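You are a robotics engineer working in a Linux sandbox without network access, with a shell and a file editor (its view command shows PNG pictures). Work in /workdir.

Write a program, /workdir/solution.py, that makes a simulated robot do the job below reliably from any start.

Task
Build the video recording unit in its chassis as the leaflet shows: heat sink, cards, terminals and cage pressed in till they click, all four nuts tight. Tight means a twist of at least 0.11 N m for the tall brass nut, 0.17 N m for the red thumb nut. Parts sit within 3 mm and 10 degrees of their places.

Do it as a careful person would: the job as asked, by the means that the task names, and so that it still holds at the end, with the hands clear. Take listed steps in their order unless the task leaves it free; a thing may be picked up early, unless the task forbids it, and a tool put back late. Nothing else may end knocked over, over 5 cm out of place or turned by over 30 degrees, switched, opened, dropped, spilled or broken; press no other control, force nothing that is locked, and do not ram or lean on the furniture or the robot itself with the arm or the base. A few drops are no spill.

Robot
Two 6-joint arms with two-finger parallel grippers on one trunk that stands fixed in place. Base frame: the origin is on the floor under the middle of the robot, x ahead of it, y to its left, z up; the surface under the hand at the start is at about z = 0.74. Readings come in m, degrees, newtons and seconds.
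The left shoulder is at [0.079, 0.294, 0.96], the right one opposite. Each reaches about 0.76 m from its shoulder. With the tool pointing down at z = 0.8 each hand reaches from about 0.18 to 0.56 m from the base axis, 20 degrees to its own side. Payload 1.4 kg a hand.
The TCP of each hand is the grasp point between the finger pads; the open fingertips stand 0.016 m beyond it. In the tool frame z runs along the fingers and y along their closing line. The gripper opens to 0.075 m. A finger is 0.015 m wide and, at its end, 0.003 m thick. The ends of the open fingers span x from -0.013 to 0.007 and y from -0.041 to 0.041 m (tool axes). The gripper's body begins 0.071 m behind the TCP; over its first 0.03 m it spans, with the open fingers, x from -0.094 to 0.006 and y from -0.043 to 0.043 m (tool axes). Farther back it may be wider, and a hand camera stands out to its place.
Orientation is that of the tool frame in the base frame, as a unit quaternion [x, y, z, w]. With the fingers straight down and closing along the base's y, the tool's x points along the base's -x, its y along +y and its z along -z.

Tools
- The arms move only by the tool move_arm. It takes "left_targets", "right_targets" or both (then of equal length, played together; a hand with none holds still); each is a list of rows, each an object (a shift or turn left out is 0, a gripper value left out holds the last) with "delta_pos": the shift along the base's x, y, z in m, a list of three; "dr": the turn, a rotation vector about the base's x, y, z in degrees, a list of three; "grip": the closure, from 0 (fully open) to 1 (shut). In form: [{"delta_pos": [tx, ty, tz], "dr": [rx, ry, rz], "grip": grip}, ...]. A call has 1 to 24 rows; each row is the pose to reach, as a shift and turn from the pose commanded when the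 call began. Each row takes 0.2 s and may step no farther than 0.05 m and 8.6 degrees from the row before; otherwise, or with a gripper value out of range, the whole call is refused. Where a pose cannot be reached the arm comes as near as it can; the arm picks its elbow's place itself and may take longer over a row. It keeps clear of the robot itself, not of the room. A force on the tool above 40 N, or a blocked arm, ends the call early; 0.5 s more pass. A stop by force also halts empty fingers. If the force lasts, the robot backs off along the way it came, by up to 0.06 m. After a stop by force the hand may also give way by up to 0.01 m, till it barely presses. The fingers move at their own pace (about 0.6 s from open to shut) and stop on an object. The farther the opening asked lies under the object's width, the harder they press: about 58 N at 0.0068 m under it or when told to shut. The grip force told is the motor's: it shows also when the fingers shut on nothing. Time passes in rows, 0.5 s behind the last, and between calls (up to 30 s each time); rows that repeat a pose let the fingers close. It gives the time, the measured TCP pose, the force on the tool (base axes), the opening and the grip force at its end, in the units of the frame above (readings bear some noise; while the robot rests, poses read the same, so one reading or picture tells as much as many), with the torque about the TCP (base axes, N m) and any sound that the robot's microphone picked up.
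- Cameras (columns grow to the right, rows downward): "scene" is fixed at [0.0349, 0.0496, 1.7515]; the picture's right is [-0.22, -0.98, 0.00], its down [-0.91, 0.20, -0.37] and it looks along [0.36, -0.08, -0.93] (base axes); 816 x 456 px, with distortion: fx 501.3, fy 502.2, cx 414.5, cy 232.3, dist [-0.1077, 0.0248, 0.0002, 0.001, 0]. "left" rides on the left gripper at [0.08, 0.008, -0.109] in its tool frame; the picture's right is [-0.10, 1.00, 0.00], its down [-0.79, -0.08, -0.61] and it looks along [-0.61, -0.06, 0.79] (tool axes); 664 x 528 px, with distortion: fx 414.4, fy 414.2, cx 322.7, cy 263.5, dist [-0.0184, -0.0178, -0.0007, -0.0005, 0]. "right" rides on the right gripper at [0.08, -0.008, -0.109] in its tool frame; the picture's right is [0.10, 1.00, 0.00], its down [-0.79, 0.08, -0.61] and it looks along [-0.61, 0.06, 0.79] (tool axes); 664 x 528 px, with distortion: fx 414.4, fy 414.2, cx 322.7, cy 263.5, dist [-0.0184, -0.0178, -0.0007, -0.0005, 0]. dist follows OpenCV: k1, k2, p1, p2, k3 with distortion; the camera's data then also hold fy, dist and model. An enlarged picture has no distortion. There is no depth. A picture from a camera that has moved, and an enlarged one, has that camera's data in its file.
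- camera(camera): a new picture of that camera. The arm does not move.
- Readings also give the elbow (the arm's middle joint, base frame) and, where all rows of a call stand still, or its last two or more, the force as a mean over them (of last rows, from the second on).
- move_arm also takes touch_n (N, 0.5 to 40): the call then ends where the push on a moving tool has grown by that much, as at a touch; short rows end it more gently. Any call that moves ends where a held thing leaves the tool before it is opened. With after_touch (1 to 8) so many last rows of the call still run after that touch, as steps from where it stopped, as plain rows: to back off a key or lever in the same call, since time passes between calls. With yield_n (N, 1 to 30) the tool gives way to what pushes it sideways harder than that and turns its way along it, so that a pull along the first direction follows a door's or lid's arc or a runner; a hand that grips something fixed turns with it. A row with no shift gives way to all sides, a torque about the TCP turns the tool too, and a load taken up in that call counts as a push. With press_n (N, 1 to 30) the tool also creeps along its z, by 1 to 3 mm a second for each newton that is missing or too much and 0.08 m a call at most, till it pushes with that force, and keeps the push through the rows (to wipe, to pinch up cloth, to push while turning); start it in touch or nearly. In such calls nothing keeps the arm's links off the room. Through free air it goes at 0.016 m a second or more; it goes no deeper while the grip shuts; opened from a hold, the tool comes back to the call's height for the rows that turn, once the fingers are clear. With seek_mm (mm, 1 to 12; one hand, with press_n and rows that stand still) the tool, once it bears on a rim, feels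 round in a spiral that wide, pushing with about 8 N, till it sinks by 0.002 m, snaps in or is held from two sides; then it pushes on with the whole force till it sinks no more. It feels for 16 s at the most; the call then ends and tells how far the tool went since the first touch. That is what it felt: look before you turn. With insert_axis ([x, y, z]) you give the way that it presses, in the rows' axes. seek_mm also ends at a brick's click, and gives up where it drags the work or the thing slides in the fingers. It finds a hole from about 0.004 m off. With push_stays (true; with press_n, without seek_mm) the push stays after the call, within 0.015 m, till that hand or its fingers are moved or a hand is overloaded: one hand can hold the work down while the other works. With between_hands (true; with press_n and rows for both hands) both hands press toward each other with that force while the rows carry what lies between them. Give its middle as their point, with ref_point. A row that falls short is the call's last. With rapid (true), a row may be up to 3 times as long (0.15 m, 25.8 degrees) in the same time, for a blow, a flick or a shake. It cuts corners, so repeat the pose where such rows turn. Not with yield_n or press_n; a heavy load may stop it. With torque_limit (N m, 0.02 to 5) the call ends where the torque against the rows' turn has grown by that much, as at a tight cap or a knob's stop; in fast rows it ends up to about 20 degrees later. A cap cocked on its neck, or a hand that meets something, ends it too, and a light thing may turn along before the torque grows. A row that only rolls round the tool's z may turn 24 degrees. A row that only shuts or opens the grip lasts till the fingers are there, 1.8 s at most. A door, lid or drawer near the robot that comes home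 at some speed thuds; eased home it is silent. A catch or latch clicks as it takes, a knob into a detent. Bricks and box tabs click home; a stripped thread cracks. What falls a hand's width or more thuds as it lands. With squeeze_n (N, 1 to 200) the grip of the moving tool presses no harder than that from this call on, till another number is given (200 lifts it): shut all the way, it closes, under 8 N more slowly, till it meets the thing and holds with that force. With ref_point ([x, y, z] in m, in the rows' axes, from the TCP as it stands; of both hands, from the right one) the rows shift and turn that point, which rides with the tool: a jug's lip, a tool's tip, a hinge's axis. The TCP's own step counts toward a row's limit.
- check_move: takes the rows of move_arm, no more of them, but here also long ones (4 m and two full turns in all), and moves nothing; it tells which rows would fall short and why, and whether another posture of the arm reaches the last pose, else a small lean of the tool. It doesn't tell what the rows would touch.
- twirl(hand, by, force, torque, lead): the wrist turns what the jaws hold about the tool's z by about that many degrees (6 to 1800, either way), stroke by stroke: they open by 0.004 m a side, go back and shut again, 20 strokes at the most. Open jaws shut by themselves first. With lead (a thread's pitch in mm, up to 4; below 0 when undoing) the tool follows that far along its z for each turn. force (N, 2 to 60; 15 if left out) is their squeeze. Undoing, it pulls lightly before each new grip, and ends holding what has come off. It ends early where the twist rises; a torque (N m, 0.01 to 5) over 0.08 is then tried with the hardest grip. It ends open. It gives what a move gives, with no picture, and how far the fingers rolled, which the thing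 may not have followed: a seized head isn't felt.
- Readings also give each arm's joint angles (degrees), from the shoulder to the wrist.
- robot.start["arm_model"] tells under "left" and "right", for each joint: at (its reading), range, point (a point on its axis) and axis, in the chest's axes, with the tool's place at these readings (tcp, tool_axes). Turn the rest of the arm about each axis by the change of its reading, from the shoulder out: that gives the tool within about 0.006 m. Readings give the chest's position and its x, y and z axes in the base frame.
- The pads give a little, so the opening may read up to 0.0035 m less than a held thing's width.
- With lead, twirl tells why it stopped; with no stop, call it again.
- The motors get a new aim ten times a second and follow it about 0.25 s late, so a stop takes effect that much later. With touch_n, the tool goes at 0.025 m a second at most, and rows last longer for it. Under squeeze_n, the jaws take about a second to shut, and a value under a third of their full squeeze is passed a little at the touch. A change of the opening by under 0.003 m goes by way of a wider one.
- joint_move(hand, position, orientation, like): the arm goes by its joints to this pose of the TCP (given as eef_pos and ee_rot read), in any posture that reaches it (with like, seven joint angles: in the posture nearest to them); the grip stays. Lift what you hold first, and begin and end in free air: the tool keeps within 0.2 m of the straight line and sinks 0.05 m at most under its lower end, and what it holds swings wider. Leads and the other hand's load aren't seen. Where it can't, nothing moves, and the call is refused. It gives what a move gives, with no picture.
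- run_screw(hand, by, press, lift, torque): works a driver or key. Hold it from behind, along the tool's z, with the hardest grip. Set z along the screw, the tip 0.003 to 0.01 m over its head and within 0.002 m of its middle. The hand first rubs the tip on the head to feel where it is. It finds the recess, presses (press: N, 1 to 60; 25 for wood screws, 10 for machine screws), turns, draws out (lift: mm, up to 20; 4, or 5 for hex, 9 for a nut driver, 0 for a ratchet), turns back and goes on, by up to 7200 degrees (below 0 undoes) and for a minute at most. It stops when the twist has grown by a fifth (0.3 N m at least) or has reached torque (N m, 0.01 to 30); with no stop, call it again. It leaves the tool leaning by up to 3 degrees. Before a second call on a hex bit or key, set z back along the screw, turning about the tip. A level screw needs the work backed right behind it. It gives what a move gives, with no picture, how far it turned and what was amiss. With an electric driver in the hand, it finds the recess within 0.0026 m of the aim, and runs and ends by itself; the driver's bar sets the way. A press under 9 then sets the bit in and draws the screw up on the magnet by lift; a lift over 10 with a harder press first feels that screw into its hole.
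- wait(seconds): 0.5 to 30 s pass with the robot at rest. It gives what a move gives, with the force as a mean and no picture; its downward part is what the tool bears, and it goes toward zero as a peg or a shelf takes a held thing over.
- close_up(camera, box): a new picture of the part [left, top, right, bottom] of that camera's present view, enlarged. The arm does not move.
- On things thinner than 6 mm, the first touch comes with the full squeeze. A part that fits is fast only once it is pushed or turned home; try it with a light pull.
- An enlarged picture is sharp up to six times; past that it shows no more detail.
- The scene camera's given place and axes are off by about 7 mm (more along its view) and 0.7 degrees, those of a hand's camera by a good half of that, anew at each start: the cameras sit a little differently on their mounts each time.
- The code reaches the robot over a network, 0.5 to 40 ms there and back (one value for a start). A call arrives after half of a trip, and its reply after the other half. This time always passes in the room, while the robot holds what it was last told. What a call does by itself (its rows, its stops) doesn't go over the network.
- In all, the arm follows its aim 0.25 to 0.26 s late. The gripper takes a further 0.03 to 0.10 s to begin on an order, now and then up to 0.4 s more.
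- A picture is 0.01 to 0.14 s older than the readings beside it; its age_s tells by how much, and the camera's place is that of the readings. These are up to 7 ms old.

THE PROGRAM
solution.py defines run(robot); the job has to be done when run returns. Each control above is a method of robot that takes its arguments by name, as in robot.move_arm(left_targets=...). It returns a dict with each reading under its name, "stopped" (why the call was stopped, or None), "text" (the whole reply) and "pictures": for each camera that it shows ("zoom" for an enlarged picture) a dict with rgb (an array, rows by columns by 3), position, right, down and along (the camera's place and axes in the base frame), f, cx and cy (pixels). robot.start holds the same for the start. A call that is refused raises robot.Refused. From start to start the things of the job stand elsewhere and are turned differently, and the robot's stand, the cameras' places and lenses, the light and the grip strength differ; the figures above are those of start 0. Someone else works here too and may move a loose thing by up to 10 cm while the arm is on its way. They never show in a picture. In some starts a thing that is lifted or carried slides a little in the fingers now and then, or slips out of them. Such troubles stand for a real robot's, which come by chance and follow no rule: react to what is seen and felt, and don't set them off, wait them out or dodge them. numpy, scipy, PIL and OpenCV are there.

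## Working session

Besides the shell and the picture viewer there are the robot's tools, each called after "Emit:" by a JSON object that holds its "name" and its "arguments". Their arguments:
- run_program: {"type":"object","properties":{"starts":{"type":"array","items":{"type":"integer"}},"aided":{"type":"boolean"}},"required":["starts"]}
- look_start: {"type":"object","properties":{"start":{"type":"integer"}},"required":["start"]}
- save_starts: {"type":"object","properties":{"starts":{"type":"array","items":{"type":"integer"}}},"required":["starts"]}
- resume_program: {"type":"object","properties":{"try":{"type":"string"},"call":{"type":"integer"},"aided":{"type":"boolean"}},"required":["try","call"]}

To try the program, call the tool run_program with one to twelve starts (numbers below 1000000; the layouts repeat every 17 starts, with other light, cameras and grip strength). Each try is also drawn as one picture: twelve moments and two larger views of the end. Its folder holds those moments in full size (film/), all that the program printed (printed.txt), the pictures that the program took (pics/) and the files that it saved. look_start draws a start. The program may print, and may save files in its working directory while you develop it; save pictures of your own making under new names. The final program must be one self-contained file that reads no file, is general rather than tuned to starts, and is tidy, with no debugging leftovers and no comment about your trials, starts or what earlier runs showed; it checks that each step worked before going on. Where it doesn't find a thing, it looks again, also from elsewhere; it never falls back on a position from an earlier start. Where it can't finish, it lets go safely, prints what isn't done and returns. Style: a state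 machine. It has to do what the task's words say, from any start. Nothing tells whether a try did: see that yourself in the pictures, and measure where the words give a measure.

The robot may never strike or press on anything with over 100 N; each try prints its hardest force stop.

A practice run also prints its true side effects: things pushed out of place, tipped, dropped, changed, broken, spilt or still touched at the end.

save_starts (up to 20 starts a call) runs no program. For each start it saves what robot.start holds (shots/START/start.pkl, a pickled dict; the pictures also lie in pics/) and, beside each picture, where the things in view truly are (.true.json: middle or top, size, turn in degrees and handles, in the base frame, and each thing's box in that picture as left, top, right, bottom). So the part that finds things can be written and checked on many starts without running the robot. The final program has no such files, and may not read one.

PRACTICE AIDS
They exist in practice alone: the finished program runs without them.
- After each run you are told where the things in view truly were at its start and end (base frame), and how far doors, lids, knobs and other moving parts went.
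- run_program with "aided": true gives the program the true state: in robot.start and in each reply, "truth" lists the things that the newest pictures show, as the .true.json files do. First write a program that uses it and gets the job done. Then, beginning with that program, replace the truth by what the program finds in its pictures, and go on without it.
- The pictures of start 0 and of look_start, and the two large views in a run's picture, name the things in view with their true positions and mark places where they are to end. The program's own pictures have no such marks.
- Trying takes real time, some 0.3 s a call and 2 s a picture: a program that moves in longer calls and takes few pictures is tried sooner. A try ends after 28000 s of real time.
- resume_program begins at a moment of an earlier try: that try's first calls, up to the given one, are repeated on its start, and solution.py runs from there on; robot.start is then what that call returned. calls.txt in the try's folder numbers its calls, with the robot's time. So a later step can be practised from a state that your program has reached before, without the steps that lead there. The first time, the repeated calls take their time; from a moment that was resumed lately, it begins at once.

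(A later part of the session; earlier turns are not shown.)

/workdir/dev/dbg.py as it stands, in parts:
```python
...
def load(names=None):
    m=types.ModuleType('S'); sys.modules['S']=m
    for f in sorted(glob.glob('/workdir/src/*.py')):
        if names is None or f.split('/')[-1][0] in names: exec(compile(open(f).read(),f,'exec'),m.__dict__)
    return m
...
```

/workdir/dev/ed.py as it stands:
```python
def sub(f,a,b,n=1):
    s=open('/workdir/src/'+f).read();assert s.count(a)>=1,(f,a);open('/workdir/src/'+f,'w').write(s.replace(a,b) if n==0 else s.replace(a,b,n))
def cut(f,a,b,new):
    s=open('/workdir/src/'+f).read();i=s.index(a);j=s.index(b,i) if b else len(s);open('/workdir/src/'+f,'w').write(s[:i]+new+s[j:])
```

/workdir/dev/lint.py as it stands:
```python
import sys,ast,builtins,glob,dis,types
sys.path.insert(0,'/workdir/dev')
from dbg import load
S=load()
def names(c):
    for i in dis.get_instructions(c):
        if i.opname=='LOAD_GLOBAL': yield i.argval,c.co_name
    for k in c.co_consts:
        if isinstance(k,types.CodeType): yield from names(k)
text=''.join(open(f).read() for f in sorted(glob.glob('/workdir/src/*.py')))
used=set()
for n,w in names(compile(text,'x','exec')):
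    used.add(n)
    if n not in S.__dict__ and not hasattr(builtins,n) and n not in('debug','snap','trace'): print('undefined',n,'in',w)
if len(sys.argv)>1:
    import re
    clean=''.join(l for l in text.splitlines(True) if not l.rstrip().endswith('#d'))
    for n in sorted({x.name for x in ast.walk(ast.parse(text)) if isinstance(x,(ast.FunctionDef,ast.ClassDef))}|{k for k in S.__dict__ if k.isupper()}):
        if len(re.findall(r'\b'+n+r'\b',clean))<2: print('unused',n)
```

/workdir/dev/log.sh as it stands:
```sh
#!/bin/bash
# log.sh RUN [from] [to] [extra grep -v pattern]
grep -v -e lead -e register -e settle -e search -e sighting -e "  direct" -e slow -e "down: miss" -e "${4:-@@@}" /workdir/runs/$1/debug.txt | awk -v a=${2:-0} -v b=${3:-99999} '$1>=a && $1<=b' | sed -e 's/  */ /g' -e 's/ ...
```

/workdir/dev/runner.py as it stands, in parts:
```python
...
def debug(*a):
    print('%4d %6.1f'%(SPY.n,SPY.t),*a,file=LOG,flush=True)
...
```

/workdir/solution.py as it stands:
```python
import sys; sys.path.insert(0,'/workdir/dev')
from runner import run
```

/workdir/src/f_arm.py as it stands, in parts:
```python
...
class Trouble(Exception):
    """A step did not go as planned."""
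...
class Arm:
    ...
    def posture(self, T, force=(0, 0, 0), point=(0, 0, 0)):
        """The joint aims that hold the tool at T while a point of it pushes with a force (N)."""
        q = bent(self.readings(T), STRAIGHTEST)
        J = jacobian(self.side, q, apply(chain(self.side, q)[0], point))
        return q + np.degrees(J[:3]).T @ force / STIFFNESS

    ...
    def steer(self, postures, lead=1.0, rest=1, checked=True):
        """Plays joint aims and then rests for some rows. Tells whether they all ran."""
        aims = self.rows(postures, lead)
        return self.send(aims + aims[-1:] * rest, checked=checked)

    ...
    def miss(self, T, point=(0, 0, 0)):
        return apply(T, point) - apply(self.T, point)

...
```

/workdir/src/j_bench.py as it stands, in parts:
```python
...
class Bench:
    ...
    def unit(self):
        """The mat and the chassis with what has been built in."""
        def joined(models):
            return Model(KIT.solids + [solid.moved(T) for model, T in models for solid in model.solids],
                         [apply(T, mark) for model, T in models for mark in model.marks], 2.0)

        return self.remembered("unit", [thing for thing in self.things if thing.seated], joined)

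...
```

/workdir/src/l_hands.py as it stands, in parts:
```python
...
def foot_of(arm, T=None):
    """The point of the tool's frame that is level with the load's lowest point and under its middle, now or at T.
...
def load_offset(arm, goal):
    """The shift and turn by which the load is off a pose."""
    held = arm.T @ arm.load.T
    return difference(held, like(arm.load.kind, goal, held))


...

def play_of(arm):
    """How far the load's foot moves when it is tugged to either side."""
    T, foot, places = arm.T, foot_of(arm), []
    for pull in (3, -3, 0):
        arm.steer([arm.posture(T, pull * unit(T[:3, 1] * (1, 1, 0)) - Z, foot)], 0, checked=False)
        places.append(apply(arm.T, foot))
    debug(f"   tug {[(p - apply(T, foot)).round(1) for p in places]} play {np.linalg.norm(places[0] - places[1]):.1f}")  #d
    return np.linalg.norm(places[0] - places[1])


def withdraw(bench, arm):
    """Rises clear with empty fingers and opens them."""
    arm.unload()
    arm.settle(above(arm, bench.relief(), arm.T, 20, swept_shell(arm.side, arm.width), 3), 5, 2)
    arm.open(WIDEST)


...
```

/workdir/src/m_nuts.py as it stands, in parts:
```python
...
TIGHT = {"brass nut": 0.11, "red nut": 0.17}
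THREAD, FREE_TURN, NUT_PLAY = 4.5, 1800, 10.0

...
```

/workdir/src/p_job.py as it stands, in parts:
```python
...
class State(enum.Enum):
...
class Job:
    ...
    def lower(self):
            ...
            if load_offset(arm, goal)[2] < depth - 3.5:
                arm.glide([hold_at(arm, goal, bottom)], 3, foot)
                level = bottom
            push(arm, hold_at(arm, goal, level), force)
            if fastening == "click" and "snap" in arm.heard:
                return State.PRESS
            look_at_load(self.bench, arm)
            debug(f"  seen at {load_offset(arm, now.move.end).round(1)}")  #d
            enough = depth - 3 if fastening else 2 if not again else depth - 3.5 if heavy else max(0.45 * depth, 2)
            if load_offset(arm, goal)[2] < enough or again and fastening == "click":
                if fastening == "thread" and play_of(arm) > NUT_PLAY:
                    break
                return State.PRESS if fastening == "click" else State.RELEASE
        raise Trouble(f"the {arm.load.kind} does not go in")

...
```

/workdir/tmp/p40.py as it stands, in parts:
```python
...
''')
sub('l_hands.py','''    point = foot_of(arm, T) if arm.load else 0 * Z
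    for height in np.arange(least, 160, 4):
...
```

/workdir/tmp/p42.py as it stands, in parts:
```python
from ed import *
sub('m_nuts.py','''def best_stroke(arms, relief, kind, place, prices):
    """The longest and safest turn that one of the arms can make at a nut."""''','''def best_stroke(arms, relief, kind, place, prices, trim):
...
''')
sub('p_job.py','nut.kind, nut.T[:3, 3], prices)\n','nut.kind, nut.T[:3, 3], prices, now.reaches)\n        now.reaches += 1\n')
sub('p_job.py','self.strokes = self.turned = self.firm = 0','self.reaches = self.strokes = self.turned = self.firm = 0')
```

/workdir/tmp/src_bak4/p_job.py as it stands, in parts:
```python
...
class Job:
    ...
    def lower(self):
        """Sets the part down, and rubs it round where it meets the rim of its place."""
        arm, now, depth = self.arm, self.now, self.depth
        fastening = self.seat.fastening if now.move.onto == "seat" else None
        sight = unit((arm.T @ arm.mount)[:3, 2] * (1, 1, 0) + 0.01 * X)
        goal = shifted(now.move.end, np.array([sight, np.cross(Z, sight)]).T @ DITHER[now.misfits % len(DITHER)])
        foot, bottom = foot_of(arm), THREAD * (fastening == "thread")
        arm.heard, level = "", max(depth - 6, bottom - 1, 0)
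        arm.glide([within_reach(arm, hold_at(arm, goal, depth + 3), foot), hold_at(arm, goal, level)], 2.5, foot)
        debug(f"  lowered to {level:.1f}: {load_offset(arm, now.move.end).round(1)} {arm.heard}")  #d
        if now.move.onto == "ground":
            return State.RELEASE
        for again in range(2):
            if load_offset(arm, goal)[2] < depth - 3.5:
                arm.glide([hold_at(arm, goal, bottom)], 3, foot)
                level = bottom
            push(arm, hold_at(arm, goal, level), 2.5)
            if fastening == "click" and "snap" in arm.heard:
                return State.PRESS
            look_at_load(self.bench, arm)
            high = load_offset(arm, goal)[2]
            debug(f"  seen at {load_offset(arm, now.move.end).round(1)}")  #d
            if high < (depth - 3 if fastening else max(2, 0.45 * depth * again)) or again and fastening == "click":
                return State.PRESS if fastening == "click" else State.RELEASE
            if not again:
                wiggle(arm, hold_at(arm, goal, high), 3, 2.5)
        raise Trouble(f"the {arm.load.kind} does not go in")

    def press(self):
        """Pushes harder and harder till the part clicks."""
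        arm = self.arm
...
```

```bash
cd /workdir && W=140 bash dev/log.sh 030_start99 762 835 "MOVED\|UNSTEADY" | grep -v "true \[-1[56]"; W=200 bash dev/log.sh 030_start86 940 1035 "MOVED\|UNSTEADY"
```

```text
 762 1266.1 == disk [0. -44. 8.7]
 762 1266.1 plan 1.0 right w15 lean 21>21 onto seat [-160. -157. 35.] > [0. -44. 9.]
 766 1270.5 seen 0.79 c0.82 s0.89 moved 1.3 0.5
 772 1278.8 at grip: miss [0.2 -0.3 -1.3] 0.2 force [-0.5 0.2 0.3]
 773 1279.8 closed: width 14.4 of 15.0 squeeze 55.5 miss [0.5 -0.1 -0.6]
 776 1283.3 !! move_arm stopped in row 1 (right hand): the held thing left the tool; the commanded pose is now the measured one
 777 1284.3 TROUBLE in carry: the arm was stopped on its way
 779 1287.2 plan 1.0 right w15 lean 21>21 onto seat [-160. -222. 35.] > [0. -44. 9.]
 782 1288.6 seen 0.74 c0.88 s0.87 moved 1.2 0.4
 787 1295.1 at grip: miss [0.6 0. 0.8] 0.2 force [0.1 0.5 -0.2]
 788 1296.1 closed: width 14.5 of 15.0 squeeze 55.3 miss [0.6 -0.2 0.8]
 794 1303.1 true [-4.0, -44.2, 123.0] yaw -90.0 tilt 1 [87.0, 159.0]
 794 1303.1 held 0.73/0.73 e55/56 from anchor [-0.7 -0.1 1.1 0.1 0.3 0.3] 
 800 1309.3 true [-3.0, -44.2, 71.0] yaw -90.0 tilt 0 [36.0, 106.0]
 800 1309.3 held 0.75/0.77 e59/59 from anchor [-1.2 -0.1 1.5 0.1 -0.3 0.4] 
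 802 1313.4 lowered to 13.3: [-3.2 -2.2 16. -0.2 0.7 0.1] 
 804 1315.4 push 2: off [-3.9 -1.6 2.5] turn [-0.1 0.5 0.2] F [-1.9 -0.4 2.5] w 14.5 
 806 1315.4 true [-7.0, -44.2, 62.0] yaw -90.0 tilt 1 [27.0, 98.0]
 806 1315.4 held 0.69/0.69 e49/48 from anchor [-0.6 -0.2 0.9 0.2 0.2 0.4] 
 806 1315.4 seen at [-5.1 -1. 17.5 -0. 1.2 0.]
 808 1322.2 wiggle: off [-4.5 -2.5 0.6] turn [-0.2 0.5 0.1] 
 809 1322.9 push 2: off [-4.4 -2.7 4.4] turn [-0.2 0.6 0.1] F [-3. -0.8 3.] w 14.5 
 811 1322.9 true [-7.0, -45.2, 63.0] yaw -90.0 tilt 0 [28.0, 98.0]
 811 1322.9 held 0.66/0.75 e46/52 from anchor [-0.7 -0.1 0.9 0.1 0.3 0.4] 
 811 1322.9 seen at [-4.4 -2.1 17.9 -0.1 0.6 0.2]
 811 1322.9 TROUBLE in lower: the disk does not go in
 818 1330.6 true [-4.0, -44.2, 127.0] yaw -90.0 tilt 0 [92.0, 163.0]
 818 1330.6 held 0.71/0.73 e53/56 from anchor [-0.7 -0.1 1.1 0.1 0.3 0.3] 
 826 1338.8 true [-5.0, -44.2, 70.0] yaw -90.0 tilt 0 [35.0, 105.0]
 826 1338.8 held 0.73/0.74 e54/55 from anchor [-1.1 -0.1 1.4 0.1 -0.1 0.4] 
 828 1342.6 lowered to 13.3: [-0.6 -1.8 17.4 -0.1 -0.1 0.] 
 830 1344.3 push 2: off [-1. -1.9 3.8] turn [-0. -0. 0.1] F [0.9 -0.2 2.6] w 14.5 
 832 1344.3 true [-5.0, -44.2, 63.0] yaw -90.0 tilt 0 [28.0, 98.0]
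 832 1344.3 held 0.80/0.80 e60/60 from anchor [-1.2 -0.1 1.5 0.1 -0.2 0.5] 
 832 1344.3 seen at [-0.8 -0.8 17.6 0.1 -0.1 -0.]
 835 1352.5 wiggle: off [2.1 0. -7.1] turn [0.2 -0.3 -0.2] 
 942 1462.1 true [0.0, -218.2, 41.0] yaw 89.0 tilt 0 [0.0, 83.0]
 942 1462.1 seen 0.91 c0.88 s0.74 moved 4.0 0.2
 942 1462.1 plan 46.0 right w28 lean 20>18 onto ground [-0. -218. 41.] > [-160. -178. 0.]
 945 1467.8 true [0.0, -218.2, 41.0] yaw 89.0 tilt 0 [0.0, 83.0]
 945 1467.8 seen 0.85 c0.88 s0.73 moved 0.9 0.2
 949 1472.8 at grip: miss [0.4 -0.4 1.1] 0.2 force [-2.9 0.2 0.1]
 950 1473.8 closed: width 29.0 of 28.0 squeeze 53.6 miss [0.4 -0.1 -0.5]
 954 1481.5 !! move_arm right hand out of reach, approached as far as the arm can: row 13 (row 13: joint 4 at its end (1 is at the shoulder); short by 0.002 m and 4.0 degrees
 955 1482.5 TROUBLE in carry: the arm was stopped on its way
 963 1493.0 true [-147.0, -159.2, 79.0] yaw -91.0 tilt 13 [16.0, 141.0]
 963 1493.0 held 0.85/0.85 e179/182 from anchor [-0.6 -0.1 2.2 0.2 -9.2 0.2] 
 966 1499.1 !! move_arm right hand out of reach, approached as far as the arm can: row 1 (row 1: joint 4 at its end (1 is at the shoulder); short by 0.007 m and 3.0 degrees)
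 967 1500.1 TROUBLE in align: the arm was stopped
 971 1502.3 true [-161.0, -179.2, 66.0] yaw -90.0 tilt 2 [21.0, 111.0]
 971 1502.3 held 0.86/0.87 e184/186 from anchor [-0.6 -0.1 2.3 0.2 -9.2 0.1] 
 975 1506.0 true [-160.0, -175.2, 47.0] yaw -90.0 tilt 1 [3.0, 91.0]
 975 1506.0 held 0.87/0.87 e187/189 from anchor [-0.6 -0.1 2.2 0.2 -9.2 0.1] 
 977 1509.4 lowered to 0.0: [-0.1 0.3 2.8 -0.1 0.1 -0.1] 
 985 1518.2 TROUBLE in release: something is in the hand's way
 988 1521.8 plan 33.0 left w28 lean 66>66 onto seat [-160. -177. 44.] > [3. 0. 20.]
 993 1535.6 true [-170.0, -182.2, 41.0] yaw -90.0 tilt 0 [0.0, 83.0]
 993 1535.6 seen 0.79 c0.78 s0.24 moved 10.1 0.5
 998 1541.5 at grip: miss [-0.1 0. 0.6] 0.2 force [1.3 -0.5 -0.9]
 999 1542.4 closed: width 27.8 of 28.0 squeeze 54.2 miss [0.8 0.4 0.6]
1007 1551.9 true [-13.0, -1.1, 140.0] yaw -91.0 tilt 1 [97.0, 182.0]
1007 1551.9 held 0.86/0.86 e19/19 from anchor [0.1 -0. 0.1 0.1 -0.6 -0.1] 
1013 1557.8 true [-4.0, -2.1, 80.0] yaw -90.0 tilt 3 [34.0, 126.0]
1013 1557.8 held 0.90/0.90 e20/20 from anchor [0.1 -0. 0.1 0.1 -0.6 -0.1] 
1015 1561.5 lowered to 7.0: [-0.7 -5.1 16.3 -1.2 0.1 -0.4] 
1017 1563.2 push 2: off [-3.5 -4.8 8.2] turn [-1.3 0.4 -0.4] F [0.3 -0.7 1.] w 27.8 
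1019 1563.2 true [-4.0, -4.1, 77.0] yaw -91.0 tilt 3 [31.0, 123.0]
1019 1563.2 held 0.88/0.88 e20/20 from anchor [0.1 -0. 0.1 0.1 -0.6 -0.1] 
1019 1563.2 seen at [-3.5 -4.7 15.1 -1.3 0.4 -0.4]
1022 1570.8 wiggle: off [-1.8 2.2 -7.3] turn [0.8 0.9 0.2] 
1026 1575.2 push 8: off [-2.7 0.6 2.5] turn [-0.2 0.7 0.5] F [2.5 -1.3 4.] w 27.8 
1028 1575.2 true [-2.0, 0.9, 67.0] yaw -89.0 tilt 2 [21.0, 112.0]
1028 1575.2 held 0.86/0.87 e19/19 from anchor [0.1 -0. 0.2 0.2 -1.3 -0.2] 
1028 1575.2 seen at [-3. -0.4 2.6 -0.9 0.9 0.4]
```

```bash
cd /workdir && PYTHONPATH=dev python - <<'E'
from ed import *
cut('l_hands.py','def play_of(arm):','def withdraw(bench, arm):','''def play_of(arm):
    """How far the load's foot strays when it is tugged to either side."""
    T, foot, strays = arm.T, foot_of(arm), []
    for pull in (3, -3, 0):
        arm.steer([arm.posture(T, pull * unit(T[:3, 1] * (1, 1, 0)) - Z, foot)], 0, checked=False)
        strays.append(np.hypot(*arm.miss(T, foot)[:2]))
    debug(f"   tug {np.round(strays, 1)}")  #d
    return max(strays)


''')
sub('m_nuts.py','4.5, 1800, 10.0','4.5, 1800, 6.5')
cut('p_job.py','            enough = depth - 3 if fastening','        raise Trouble(f"the {arm.load.kind} does not go in")','''            high = load_offset(arm, goal)[2]
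            if fastening == "click" and (again or high < depth - 3):
                return State.PRESS
            if fastening == "thread" and high < depth - (1.5 if again else 3):
                if play_of(arm) < NUT_PLAY:
                    return State.RELEASE
                break
            if not fastening and high < (2 if not again else depth - 3.5 if heavy else max(0.45 * depth, 2)):
                return State.RELEASE
''')
E
python dev/lint.py; cat build.py; python build.py; wc solution.py; head -40 solution.py; grep -n "debug\|snap(\|trace(\|#d" solution.py; python -c "import solution"; sed -n '/def lower/,/def press/p' solution.py
```

```text
import glob,sys
if sys.argv[1:]==['dev']:
    open('solution.py','w').write("import sys; sys.path.insert(0,'/workdir/dev')\nfrom runner import run\n")
else:
    text=''.join(l for f in sorted(glob.glob('src/*.py')) for l in open(f).read().replace('\n# ------','\n\n# ------',1).splitlines(True) if not l.rstrip().endswith('#d'))
    while '\n\n\n\n' in text: text=text.replace('\n\n\n\n','\n\n\n')
    open('solution.py','w').write(text);print(len(text.splitlines()),'lines')
2989 lines
  2989  19791 154380 solution.py
"""Builds the video recording unit with two soft arms and their hand cameras.

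Lengths are in millimetres and angles in degrees. The world frame has its origin on the mat under the middle of
the chassis. Every part is modelled as it sits in the finished unit, with its origin in the middle of its foot.
"""
import copy
import enum
import functools
import itertools

import cv2
import numpy as np
from scipy import sparse
from scipy.linalg import block_diag
from scipy.spatial import ConvexHull
from scipy.spatial.transform import Rotation

cv2.setNumThreads(1)


# ---------------------------------------------------------------------------------------------------- geometry

X, Y, Z = np.eye(3)
SIDES = {"left": 1, "right": -1}


def unit(v):
    return np.asarray(v, float) / max(np.linalg.norm(v), 1e-12)


def spin(vector):
    """Rotation matrix of a rotation vector in degrees."""
    return cv2.Rodrigues(np.radians(np.asarray(vector, float)))[0]


def spin_of(R):
    """Rotation vector in degrees of a rotation matrix."""
    return Rotation.from_matrix(R[:3, :3]).as_rotvec(degrees=True)


1364:    turn = np.sqrt(np.trace(doubt[3:, 3:]) / 3)
1365:    shift = np.hypot(np.sqrt(np.trace(doubt[:3, :3]) / 3), 4 * turn)
def lowered(model, T, way, base):
    """The pose moved along a direction till the part touches the mat, the table or a level base."""
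    for _ in range(3):
        points = apply(T, model.skin)
        T = shifted(T, -way / way[2] * np.percentile(points[:, 2] - np.maximum(ground(points), base), 1))
    return T


def levelled(kind, T):
    """The nearest pose in which the part lies square, and the angle to it."""
    model, up = MODELS[kind], T[2, :3]
    ups = [sign * axis for axis in np.eye(3) for sign in (1, -1)]
    if kind in ROUND:
        ups = [ROUND[kind], -ROUND[kind], unit(up - (up @ ROUND[kind]) * ROUND[kind] + 1e-9 * X)]
    turn = swing(T[:3, :3] @ max(ups, key=lambda axis: axis @ up), Z)
    return turned(T, turn, apply(T, model.middle)), np.linalg.norm(turn)


def colour_match(model, T, view, covers, white):
    """The mean odds of the model's colours where it shows, and that area in squared radii and as a share."""
    eye, middle = view.T[:3, 3], apply(T, model.middle)
    steps = np.linspace(-1, 1, 41) * model.radius
    points = middle + np.stack(np.meshgrid(steps, steps, [0]), -1).reshape(-1, 3) @ facing(middle - eye).T
    names = model.colours_seen(apply(inv(T), eye), apply(inv(T), points))
    pixels = view.pixels(points[names != ""])
    shown = ~hidden(view, pixels, covers, (middle - eye) @ view.T[:3, 2])
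    if shown.sum() < 10:
        return 0.0, 0.0, 0.0
    u, v = np.round(pixels[shown]).astype(int).T
    odds = colour_odds(view.smooth()[v, u][None], white)[0]
    odds = odds[np.arange(len(u)), [COLOURS.index(n) for n in names[names != ""][shown]]]
    return float(odds.mean()), len(u) / 400, float(shown.mean())


def judged(model, found, view, covers, white):
    """Adds to a fit how well the colours agree, which share of the part shows, and a merit to compare fits by."""
    found.colour, area, found.shown = colour_match(model, found.T, view, covers, white)
    length = found.count * model.step / model.radius * max(len(model.edges()[0]) / 750, 1)
    found.merit = CELLS * (found.score - 0.3) * length + COLOUR_WEIGHT * CELLS ** 2 * found.colour * area
    return found


def blurs_for(model):
    return tuple(np.geomspace(model.radius / CELLS, max(0.22, model.radius / 150), 5))


def refined(kind, view, T, covers, white, base, near=0):
    """Fits a part that lies loose, square on the ground if the picture allows that."""
    model, eye = MODELS[kind], view.T[:3, 3]
    blurs = blurs_for(model)[near:]
    T = lowered(model, T, apply(T, model.middle) - eye, base)
    found = fit(model, [view], T, trust((10, 10, 3), 15), blurs, covers, most=250)
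    square, lean = levelled(kind, found.T)
    if lean < 25:
        square = lowered(model, square, apply(square, model.middle) - eye, base)
        prior = trust((5, 5, 3 if base > 0 else 0.5), (0.4, 0.4, 10))
        square = fit(model, [view], square, prior, blurs[2 * (lean < 4):], covers, most=250)
        found = square if square.score > found.score - 0.03 else found
    return judged(model, found, view, covers, white)


def retilted(kind, view, T, covers, white, base):
    """Fits of a part that is tilted otherwise than at T, for long parallel edges may match at a wrong tilt."""
    model, middle = MODELS[kind], apply(T, MODELS[kind].middle)
    axes, way = facing(middle - view.T[:3, 3]), middle - view.T[:3, 3]
    turns = itertools.product(range(-24, 25, 8), range(-24, 25, 8), (-5, 0, 5))
    poses = [lowered(model, turned(T, axes @ turn, middle), way, base) for turn in turns]
    return [refined(kind, view, start, covers, white, base, 2)
            for _, start in slide(model, view, poses, 0.4 * model.radius, model.radius / 30, covers)[:5]]


def confirmed(model, view, T, covers, white):
    """Fits a part closely to a pose that is already well known."""
    return judged(model, fit(model, [view], T, trust(1.5, 2), blurs_for(model)[2:], covers), view, covers, white)


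def right_way_round(view, T, covers):
    """The lid's pose or the same turned by half, whichever has the holes where the picture shows them."""
    def holes(T):
        p, t = along(MODELS["lid"].marks, 0.7)
        pixels, normals = image_normals(view, apply(T, p), t @ T[:3, :3].T)
        shown = ~hidden(view, pixels, covers, np.linalg.norm(apply(T, p[0]) - view.T[:3, 3]) - 30)
        shade = shades(view.rgb).mean(2)
        contrasts = []
        for ring_ in np.split(np.arange(len(p)), 2):
            if shown[ring_].all():
                (u, v), r = pixels[ring_].mean(0).round().astype(int), int(np.ptp(pixels[ring_], axis=0).max()) + 1
                around = shade[max(v - r, 0):v + r + 1, max(u - r, 0):u + r + 1]
                contrasts.append(np.abs(cv2.blur(around, (r // 3 + 1,) * 2) - np.median(around)).max())
        return min(contrasts, default=0.2)

    return max((T, T @ pose(R=HALF_TURN[1])), key=holes)


def convincing(found):
    return found.score > 0.64 and found.colour > 0.05 and found.shown > 0.55 and found.score + 0.3 * found.colour > 0.8


def recognise(kind, view, place, covers, white, known=None, base=TABLE_Z):
    """The best fit of a part near a place. A known pose that still fits is only refined."""
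    model, fits = MODELS[kind], []
    if kind == "board" and np.linalg.norm((place - RAILS)[:2]) < 45:
        base = RAILS[2]
    if known is not None:
        fits = [refined(kind, view, known, covers, white, base)]
        if fits[0].score > (0.78 if kind == "heat sink" else 0.7) and fits[0].colour > 0.05:
            return fits[0]
        best = max(fits[0], confirmed(model, view, known, covers, white), key=lambda found: found.score)
        if best.score > 0.6 and best.colour > 0.5 and gap(best.T, known, model.middle)[0] < 5:
            return best
    fits += [refined(kind, view, T, covers, white, base) for T in rough_poses(kind, view, place, covers, white, 7)]
    best = max(fits, key=lambda found: found.merit)
    for start in sorted(fits, key=lambda found: -found.merit)[:4]:
        if kind == "heat sink" and 0.3 < best.score < 0.78 and best.colour > 0.2 and best.shown > 0.5:
            best = max([best] + retilted(kind, view, start.T, covers, white, base), key=lambda found: found.merit)
    if kind == "disk" and best.T[2, 2] < -0.5:
        best.T = turned(best.T, 180 * best.T[:3, 0], apply(best.T, model.middle))
    if kind == "lid" and (known is None or gap(best.T, known)[0] > 8 or gap(best.T, known)[1] % 175 > 10):
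        best.T = right_way_round(view, best.T, covers)
    elif kind == "lid" and gap(best.T, known)[1] > 90:
        best.T = best.T @ pose(R=HALF_TURN[1])
    return best


# ------------------------------------------------------------------------------------------- what lies where

# For each kind of part: how many there are, the colours that give it away and the least area (mm^2) of each.
SIGNS = {"lid": (1, {"black": 6000}), "board": (1, {"pcb": 1500}), "cage": (1, {"teal": 1500}),
         "disk": (2, {"label": 2000}), "filter": (1, {"blue": 100}), "memory card": (1, {"blue": 150}),
         "power card": (1, {"red": 40, "yellow": 40}), "fan": (1, {"black": 200}), "heat sink": (1, {"steel": 150}),
         "coin cell": (1, {"steel": 50}), "terminal": (2, {"green": 60}), "brass nut": (2, {"brass": 60}),
         "red nut": (2, {"red": 100})}
KEPT_IN = {"disk a": "disk", "disk b": "disk", "filter": "filter", "memory card": "memory card", "coin cell": "coin cell"}
FIELD_CELL = 2.5
FIELD = np.stack(np.meshgrid(np.arange(-315, 150, FIELD_CELL), np.arange(-365, 430, FIELD_CELL), [0], indexing="ij"), -1)[:, :, 0]
CELLS_SEARCHED = FIELD[4::6, 4::6].reshape(-1, 3)
FOG = Model([box((-330, 140), (-380, 430), (0, 92), "fog")])
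OFF_TABLE = Model([box((-900, TABLE_FRONT - 3), (-900, 900), (TABLE_Z - 2, TABLE_Z), "floor")])


class Thing:
    """A part, its pose in the world (in the tool's frame while it is held) and the eye that found it there.
    A part that is aloft may lie on other things, so that it takes two pictures to tell its height."""

    def __init__(self, kind, T, eye=None, aloft=False):
        self.kind, self.T, self.eye, self.aloft = kind, T, eye, aloft
        self.seated, self.located, self.doubts = False, False, 0

    @property
    def model(self):
        return MODELS[self.kind]

    @property
    def middle(self):
        return apply(self.T, self.model.middle)


def silhouettes(view, covers):
    """The pixels that these models take up."""
    mask = np.zeros(view.size[::-1], np.uint8)
    for model, T in covers:
        local = inv(view.T) @ T
        for solid in model.solids:
            q = apply(local, solid.corners)
            front, behind = q[q[:, 2] > 15], q[q[:, 2] <= 15]
            if len(front):
                a, b = np.repeat(front, len(behind), 0), np.tile(behind, (len(front), 1))
                q = np.vstack([front, a + (b - a) * (a[:, 2:] - 15) / (a[:, 2:] - b[:, 2:])])
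                cv2.fillConvexPoly(mask, cv2.convexHull((view.centre + view.f * q[:, :2] / q[:, 2:]).astype(np.int32)), 1)
    return cv2.dilate(mask, np.ones((7, 7))) > 0


def on_field(view, image, z):
    """A picture's values at the cells of the field, taken at that height; 0 outside the picture."""
    return cv2.remap(np.float32(image), np.float32(view.pixels(FIELD + z * Z)), None, cv2.INTER_LINEAR)


def leads(kind, view, odds, free, base=0.0, apart=1.7):
    """The places where the colours of a kind of part show, the likeliest first, so many of its radii apart."""
    model = MODELS[kind]
    z = base + min(model.high[2] / 2, 8 if model.radius < 60 else 40)
    size = int(1.3 * model.radius / FIELD_CELL) | 1
    strength = np.min([cv2.boxFilter(on_field(view, np.clip(2.5 * odds[..., COLOURS.index(colour)] - 0.75, 0, 1) * free, z),
                                     -1, (size, size), normalize=False) * FIELD_CELL ** 2 / area
                       for colour, area in SIGNS[kind][1].items()], 0)
    strength = cv2.blur(strength, (size // 2 | 1,) * 2)
    places = []
    while strength.max() > 1 and len(places) < 150:
        place = FIELD[np.unravel_index(strength.argmax(), strength.shape)]
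        places.append(place + z * Z)
        strength[np.linalg.norm(FIELD - place, axis=2) < apart * model.radius] = 0
    return places


def around(place, radius):
    return place + radius * np.vstack([np.eye(3), -np.eye(3)])


def overlap(a, b):
    """Whether one part, as the eye that found it saw it, lies mostly within the outline of another."""
    return a.eye is not None and b.model.hides(apply(inv(b.T), a.eye), apply(inv(b.T) @ a.T, a.model.skin), 4).mean() > 0.7


class Bench:
    """The parts that are known to lie on the table or to sit in the unit."""

    def __init__(self, kit):
        self.place_trunk(kit, kit)
        self.things = [Thing(kind, pose((*HOLDERS[holder][0], 0))) for holder, kind in KEPT_IN.items()]
        self.looks, self.misses = [], []

    def place_trunk(self, *kits):
        """Goes by the mean of what the two arms take for the kit's pose."""
        self.trunk, self.cache = inv(blend(*kits, 0.5)), {}

    def loose(self, kind):
        return [thing for thing in self.things if thing.kind == kind and not thing.seated]

    def missing(self, kind):
        return SIGNS[kind][0] - sum(thing.kind == kind for thing in self.things)

    def forget(self, thing):
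        """A part is gone from its place, so what earlier pictures covered counts no more."""
        self.things, self.looks = [other for other in self.things if other is not thing], []

    def remembered(self, name, things, make):
        key = [(thing.kind, thing.T.tobytes()) for thing in things]
        if self.cache.get(name, [None])[0] != key:
            self.cache.pop(name, None)
            self.cache[name] = key, make([(thing.model, thing.T) for thing in things])
        return self.cache[name][1]

    def relief(self, but=None):
        return self.remembered(("relief", but is None), [thing for thing in self.things if thing is not but],
                               lambda models: Relief([*models, (TRUNK, self.trunk)]))

    def fog(self):
        """The relief to keep to while parts may lie anywhere."""
        return self.remembered("fog", [thing for thing in self.things if thing.seated],
                               lambda models: Relief([*models, (FOG, HERE), (TRUNK, self.trunk)]))

    def unit(self):
        """The mat and the chassis with what has been built in."""
        def joined(models):
            return Model(KIT.solids + [solid.moved(T) for model, T in models for solid in model.solids],
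                         [apply(T, mark) for model, T in models for mark in model.marks], 2.0)

        return self.remembered("unit", [thing for thing in self.things if thing.seated], joined)

    def covers(self, eye, place, radius, but=None):
        """The pieces of things that may stand between the eye and a ball."""
        covers = []
        for model, T in [(FIXTURES, HERE), *self.solid_things(but)]:
            middles, way = apply(T, model.balls[0]) - eye, place - eye
            share = np.clip(middles @ way / (way @ way), 0, 1)
            near = np.linalg.norm(middles - np.outer(share, way), axis=1) < model.balls[1] + radius * share + 3
            if near.any():
                covers.append((Model([solid for solid, keep in zip(model.solids, near) if keep], halo=0.4), T))
< truncated lines 310-1093 >
...tening == "thread"))
        return np.linalg.norm(off) < leniency * (2 + model.radius / 80) and gap(T, seated)[1] < 6.5 * leniency


TOP = BOARD_Z + PCB
LEAFLET = [Seat("board", BOARD_AT, STUD_TOP), *(Seat("brass nut", (*stud, TOP), STUD_TOP, "thread") for stud in STUDS),
           Seat("coin cell", (-6, -5, TOP), 18.7), Seat("heat sink", (6, 39, 12.6), 14.6, "click"),
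           Seat("power card", (20, 77, TOP), 18.6, "click"), Seat("memory card", (-28, 27, TOP), 18.7, "click"),
           *(Seat("terminal", (46, y, TOP), 17.4, "click") for y in (57, 25)),
           Seat("fan", (-48, 40, FLOOR_Z), 20), Seat("filter", (-58, 40, FLOOR_Z), 19.7),
           Seat("cage", (0, -60, FLOOR_Z), 15, "click"), *(Seat("disk", (0, y, 8.7), 28) for y in (-44, -76)),
           Seat("lid", (0, 0, LID_Z), LID_Z + POST_TOP - SHOULDER_Z, headroom=POST_TOP - LID_Z + 6),
           *(Seat("red nut", (*post, LID_Z + LID_HEIGHT), POST_TOP, "thread") for post in POSTS)]


# Where a part is aimed at in successive tries: along the camera's line of sight and across it.
DITHER = ((0, 0), (0, 0), (2, 0), (-2, 0), (3.8, 0), (-3.8, 0), (0, 1.5), (0, -1.5))


class State(enum.Enum):
    FIND_KIT = "find_kit"
    SURVEY = "survey"
    NEXT_STEP = "next_step"
    SEARCH = "search"
    LOCATE = "locate"
    PLAN = "plan"
    APPROACH = "approach"
    GRIP = "grip"
    CARRY = "carry"
    ALIGN = "align"
    LOWER = "lower"
    PRESS = "press"
    RELEASE = "release"
    INSPECT = "inspect"
    REACH_NUT = "reach_nut"
    TURN_NUT = "turn_nut"
    TEST_NUT = "test_nut"
    RECOVER = "recover"
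    GIVE_UP = "give_up"
    FINISH = "finish"
    DONE = "done"


class Progress:
    """How far one step of the leaflet has got."""

    def __init__(self):
        self.thing = self.move = self.origin = self.lost_at = self.stroke = self.free_twist = None
        self.aside, self.fast = np.zeros(3), False
        self.looks = self.plans = self.regrasps = self.troubles = self.misgrips = self.misfits = self.misfits_before = 0
        self.reaches = self.strokes = self.turned = self.firm = 0


class Job:
    """Each state is a method that does one step, checks it and returns the next state."""

    def __init__(self, robot):
        self.robot, self.state, self.rng = robot, State.FIND_KIT, np.random.default_rng(0)
        self.arms, self.arm, self.bench = {}, None, None
        self.todo, self.now = list(LEAFLET), Progress()

    def step(self):
        try:
            self.state = getattr(self, self.state.value)()
        except Exception as trouble:
            print(f"Trouble in {self.state.value}: {trouble}")
            self.now.troubles += 1
            self.now.misgrips += self.state is State.GRIP
            self.now.misfits += self.state in (State.LOWER, State.PRESS)
            self.state = {State.GIVE_UP: State.FINISH, State.FINISH: State.DONE}.get(self.state, State.RECOVER)

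    @property
    def seat(self):
        return self.todo[0]

    @property
    def depth(self):
        """How far above the end of the move the part begins to enter its place."""
        move = self.now.move
        if move.onto == "seat":
            return self.seat.depth - (apply(move.end, MODELS[self.seat.kind].middle) - apply(move.rest, MODELS[self.seat.kind].middle))[2]
        return HOLDERS[move.onto][2] if move.onto in HOLDERS else 0

    def park(self, arm):
        travel(arm, self.bench.relief() if arm is self.arm else self.bench.fog(), PARK * (SIDES[arm.side], 1, 1, 1, 1, 1))

    def use(self, arm):
        """Lets this arm work: the other one gets out of its way, and the first time its errors are learnt."""
        if arm is not self.arm:
            self.park(next(other for other in self.arms.values() if other is not arm))
            self.arm = arm
        if arm.mount is arm.told_mount:
            measure_mount(arm)
        for _ in range(8):
            if arm.known:
                return
            postures = [sighting[0] for sighting in arm.calibration.sightings]
            travel(arm, self.bench.fog(), chassis_vantage(arm, self.bench.fog(), postures, self.rng))
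            view, score = self.bench.look(arm)
            if arm.known:
                self.bench.place_trunk(*(each.kit for each in self.arms.values()))
                self.bench.examine(arm, view)
        raise Trouble(f"the {arm.side} camera does not find the kit")

    def go_and_look(self, offer, loyalty, points=None):
        """Takes the arm with the best offer (tool pose and worth) there. Gives its picture and that worth."""
        while True:
            offers = [(*offer(arm), arm) for arm in self.arms.values()]
            T, worth, arm = max(offers, key=lambda each: each[1] * (loyalty if each[2] is self.arm else 1))
            if T is None:
                raise Trouble("no place to look from")
            known = arm.known
            self.use(arm)
            if known:
                travel(arm, self.bench.fog(), T)
                return self.bench.look(arm, points)[0], max(each[1] for each in offers)

    def explore(self, interest):
        """Looks from where most of the interesting cells show. Gives how much that was worth."""
        self.now.looks += 1
        view, worth = self.go_and_look(lambda arm: self.bench.best_vantage(arm, interest, self.rng), 2.5)
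        self.bench.examine(self.arm, view)
        return worth

    def lose(self, fallen_at=None):
        """The part is not where it was thought to lie, or it has fallen: it is sought round that place."""
        place = self.now.thing.middle if fallen_at is None else fallen_at
        self.bench.misses += [(self.seat.kind, place)] * (fallen_at is None)
        self.bench.forget(self.now.thing)
        self.now.thing, self.now.lost_at, self.now.looks = None, place * (1, 1, 0), 0
        self.now.troubles += 1
        return State.SEARCH

    def find_kit(self):
        kit = find_kit(View(self.robot.start["pictures"]["scene"])).T
        self.arms = {side: Arm(self.robot, side, kit) for side in SIDES}
        self.arm, self.bench = self.arms["right"], Bench(kit)
        return State.SURVEY

    def survey(self):
        if not self.arms["left"].known:
            self.use(self.arms["left"])
        if any(map(self.bench.missing, SIGNS)) and self.now.looks < 12 and self.explore(np.ones(len(CELLS_SEARCHED))) > 25:
            return State.SURVEY
        return State.NEXT_STEP

    def next_step(self):
        self.now = Progress()
        self.bench.place_trunk(*(each.kit for each in self.arms.values()))
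        return State.SEARCH if self.todo else State.FINISH

    def search(self):
        now, bench, kind = self.now, self.bench, self.seat.kind
        if now.troubles > 20 or now.looks > 24:
            return State.GIVE_UP
        if bench.loose(kind):
            now.thing = next((thing for thing in bench.loose(kind) if thing.aloft and not thing.located), None)
            return State.LOCATE if now.thing else State.PLAN
        if now.looks == 10:
            bench.misses = []
        interest = np.ones(len(CELLS_SEARCHED))
        if now.lost_at is not None:
            interest = 0.05 + 3 * np.exp(-0.5 * (np.linalg.norm(CELLS_SEARCHED - now.lost_at, axis=1) / 70) ** 2)
        if now.lost_at is None and now.looks < 6 or now.looks % 3 != 1:
            self.explore(interest)
        else:
            place = self.rng.choice(CELLS_SEARCHED) if now.lost_at is None else now.lost_at + (now.looks - 1) * self.rng.normal(0, 4, 3)
            place[2] = max(bench.base(place, 60), 0)
            now.looks += 1
            view, _ = self.go_and_look(lambda arm: bench.side_vantage(arm, place, 60, [eye for eye, _ in bench.looks], self.rng), 1.5)
            bench.examine(self.arm, view)
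            if not bench.loose(kind) and (now.origin is not None or now.looks > 9):
                bench.rummage(self.arm, view, kind, place)
        return State.SEARCH

    def locate(self):
        """Measures a part from two sides."""
        thing, views, whites = self.now.thing, [], []
        place, radius = thing.middle, thing.model.radius
        while len(views) < 2:
            eyes = [view.T[:3, 3] for view in views]
            views.append(self.go_and_look(lambda arm: self.bench.side_vantage(arm, place, radius, eyes, self.rng), 1.5,
                                          around(place, 1.6 * radius + 8))[0])
            whites.append(self.arm.white)
        found = self.bench.triangulate(thing, views, whites)
        if found.score < 0.5 or found.colour < 0.4 * (thing.doubts > 0) or found.shown < 0.1:
            return self.lose()
        thing.T, thing.located = found.T, True
        if self.seat.fastening != "click" and self.seat.holds(found.T, 3 if self.now.turned >= 720 else 1.15):
            return self.accept(found.T)
        return self.lose() if self.bench.buried(thing, found.T) and not self.seat.holds(found.T, 3) else State.PLAN

    def plan(self):
        now, held = self.now, self.arm.load is not None
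        prices = {side: 0.7 * (arm is not self.arm) for side, arm in self.arms.items()}
        prices.update(regrasp=REGRASP, delay=1 + 4 * now.regrasps, direct=60 * (held and now.misfits - now.misfits_before > 2))
        offers = [(*plan(self.bench, self.arms, thing, self.seat, prices, self.rng), thing)
                  for thing in ([now.thing] if now.thing else self.bench.loose(self.seat.kind))]
        cost, move, now.thing = min(offers, key=lambda offer: offer[0])
        now.plans += 1
        if move is None and not held and not now.thing.located:
            return State.LOCATE
        if move is None and not held and now.plans < 12:
            return self.lose()
        if move is None and held and now.plans < 12:
            now.move.turn_back(self.arm.load, now.origin)
            return State.CARRY
        if move is None or now.plans > 24:
            return State.GIVE_UP
        now.move, now.misfits_before = move, now.misfits
        return State.CARRY if held else State.APPROACH

    def approach(self):
        """Goes over the part and looks whether it still lies as planned."""
        thing, move = self.now.thing, self.now.move
        arm = self.arms[move.side]
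        self.use(arm)
        arm.opening, relief = WIDEST, self.bench.relief()
        travel(arm, relief, above(arm, relief, move.start @ move.pick, 24, swept_shell(arm.side, move.width), 5))
        found = self.bench.identify(arm, look_at(self.bench, arm, thing), thing.kind, thing.middle, thing)
        planned = move.start
        shift, turn = gap(like(thing.kind, found.T, planned), planned, thing.model.middle)
        if found.shown < 0.3 and found.score < 0.7:
            return State.GRIP if thing.located else State.LOCATE
        if found.score < 0.52 or found.colour < 0:
            thing.doubts += 1
            return self.lose() if thing.doubts > 2 else State.GRIP if thing.doubts == 2 else State.LOCATE
        if max(shift, turn) > 12 and not convincing(found):
            return State.LOCATE
        thing.T, move.start = found.T, like(thing.kind, found.T, planned)
        fits = feasible(arm, self.bench.relief(), move.start @ move.pick, move.width + 3)
        if max(shift, turn) < 12 and fits and arm.reach((move.end @ move.grip)[None])[0] > 0.5:
            return State.GRIP
        return State.GRIP if shift < 2 and turn < 3 and self.now.plans % 3 == 0 else State.PLAN

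    def grip(self):
        now = self.now
        now.origin, now.fast, now.turned = now.move.start, False, 0
        take(self.bench, self.arm, now.thing, now.move)
        return State.CARRY

    def carry(self):
        arm, relief, move = self.arm, self.bench.relief(), self.now.move
        tool = like(arm.load.kind, move.end, move.end @ move.grip @ arm.load.T) @ inv(arm.load.T)
        self.now.aside = way_down(arm, relief, tool, self.depth + 20)
        travel(arm, relief, above(arm, relief, shifted(tool, self.now.aside), self.depth + 10, arm.shell(), 4 + 0.06 * arm.load.model.radius))
        return State.ALIGN

    def align(self):
        """Brings the part close over its place, by what the hand's camera shows of both."""
        arm, goal, height = self.arm, self.now.move.end, self.depth + 8
        for again in range(3):
            slid, tool = look_at_load(self.bench, arm), hold_at(arm, goal)
            if slid and not feasible(arm, self.bench.relief(), tool, arm.width + 1) or arm.reach(tool[None])[0] < -0.7 and self.now.plans % 3:
                return State.PLAN
            foot, high = foot_of(arm), load_offset(arm, goal)[2]
            start = within_reach(arm, hold_at(arm, goal, height), foot)
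            if again == 2 or (np.divide(gap(start, arm.T, foot), (7, 2.5)) < 1).all():
                break
            if high > height + 20:
                way = [within_reach(arm, shifted(hold_at(arm, goal, h), self.now.aside), foot) for h in (high, height + 12)]
                arm.glide(way, 8, foot)
            arm.settle(start, 3, 2, foot)
        return State.LOWER

    def lower(self):
        """Sets the part down, and rubs it round where it meets the rim of its place."""
        arm, now, depth = self.arm, self.now, self.depth
        fastening = self.seat.fastening if now.move.onto == "seat" else None
        sight = unit((arm.T @ arm.mount)[:3, 2] * (1, 1, 0) + 0.01 * X)
        goal = shifted(now.move.end, np.array([sight, np.cross(Z, sight)]).T @ DITHER[now.misfits % len(DITHER)])
        foot, bottom = foot_of(arm), THREAD * (fastening == "thread")
        arm.heard, level = "", max(depth - 6, bottom - 1, 0)
        arm.glide([within_reach(arm, hold_at(arm, goal, depth + 3), foot), hold_at(arm, goal, level)], 2.5, foot)
        if now.move.onto == "ground":
            return State.RELEASE
        heavy = arm.load.kind == "lid"
        for again, force in enumerate((2.5, 8, 8) if heavy else (2.5, 2.5)):
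            if again:
                wiggle(arm, hold_at(arm, goal, load_offset(arm, goal)[2]), *((3, 2.5), (8, 5))[again - 1])
            if load_offset(arm, goal)[2] < depth - 3.5:
                arm.glide([hold_at(arm, goal, bottom)], 3, foot)
                level = bottom
            push(arm, hold_at(arm, goal, level), force)
            if fastening == "click" and "snap" in arm.heard:
                return State.PRESS
            look_at_load(self.bench, arm)
            high = load_offset(arm, goal)[2]
            if fastening == "click" and (again or high < depth - 3):
                return State.PRESS
            if fastening == "thread" and high < depth - (1.5 if again else 3):
                if play_of(arm) < NUT_PLAY:
                    return State.RELEASE
                break
            if not fastening and high < (2 if not again else depth - 3.5 if heavy else max(0.45 * depth, 2)):
                return State.RELEASE
        raise Trouble(f"the {arm.load.kind} does not go in")

    def press(self):
```

```bash
cd /workdir && cp -r src tmp/src_bak7 && cp solution.py tmp/final_031.py
```

```text
(no output)
```

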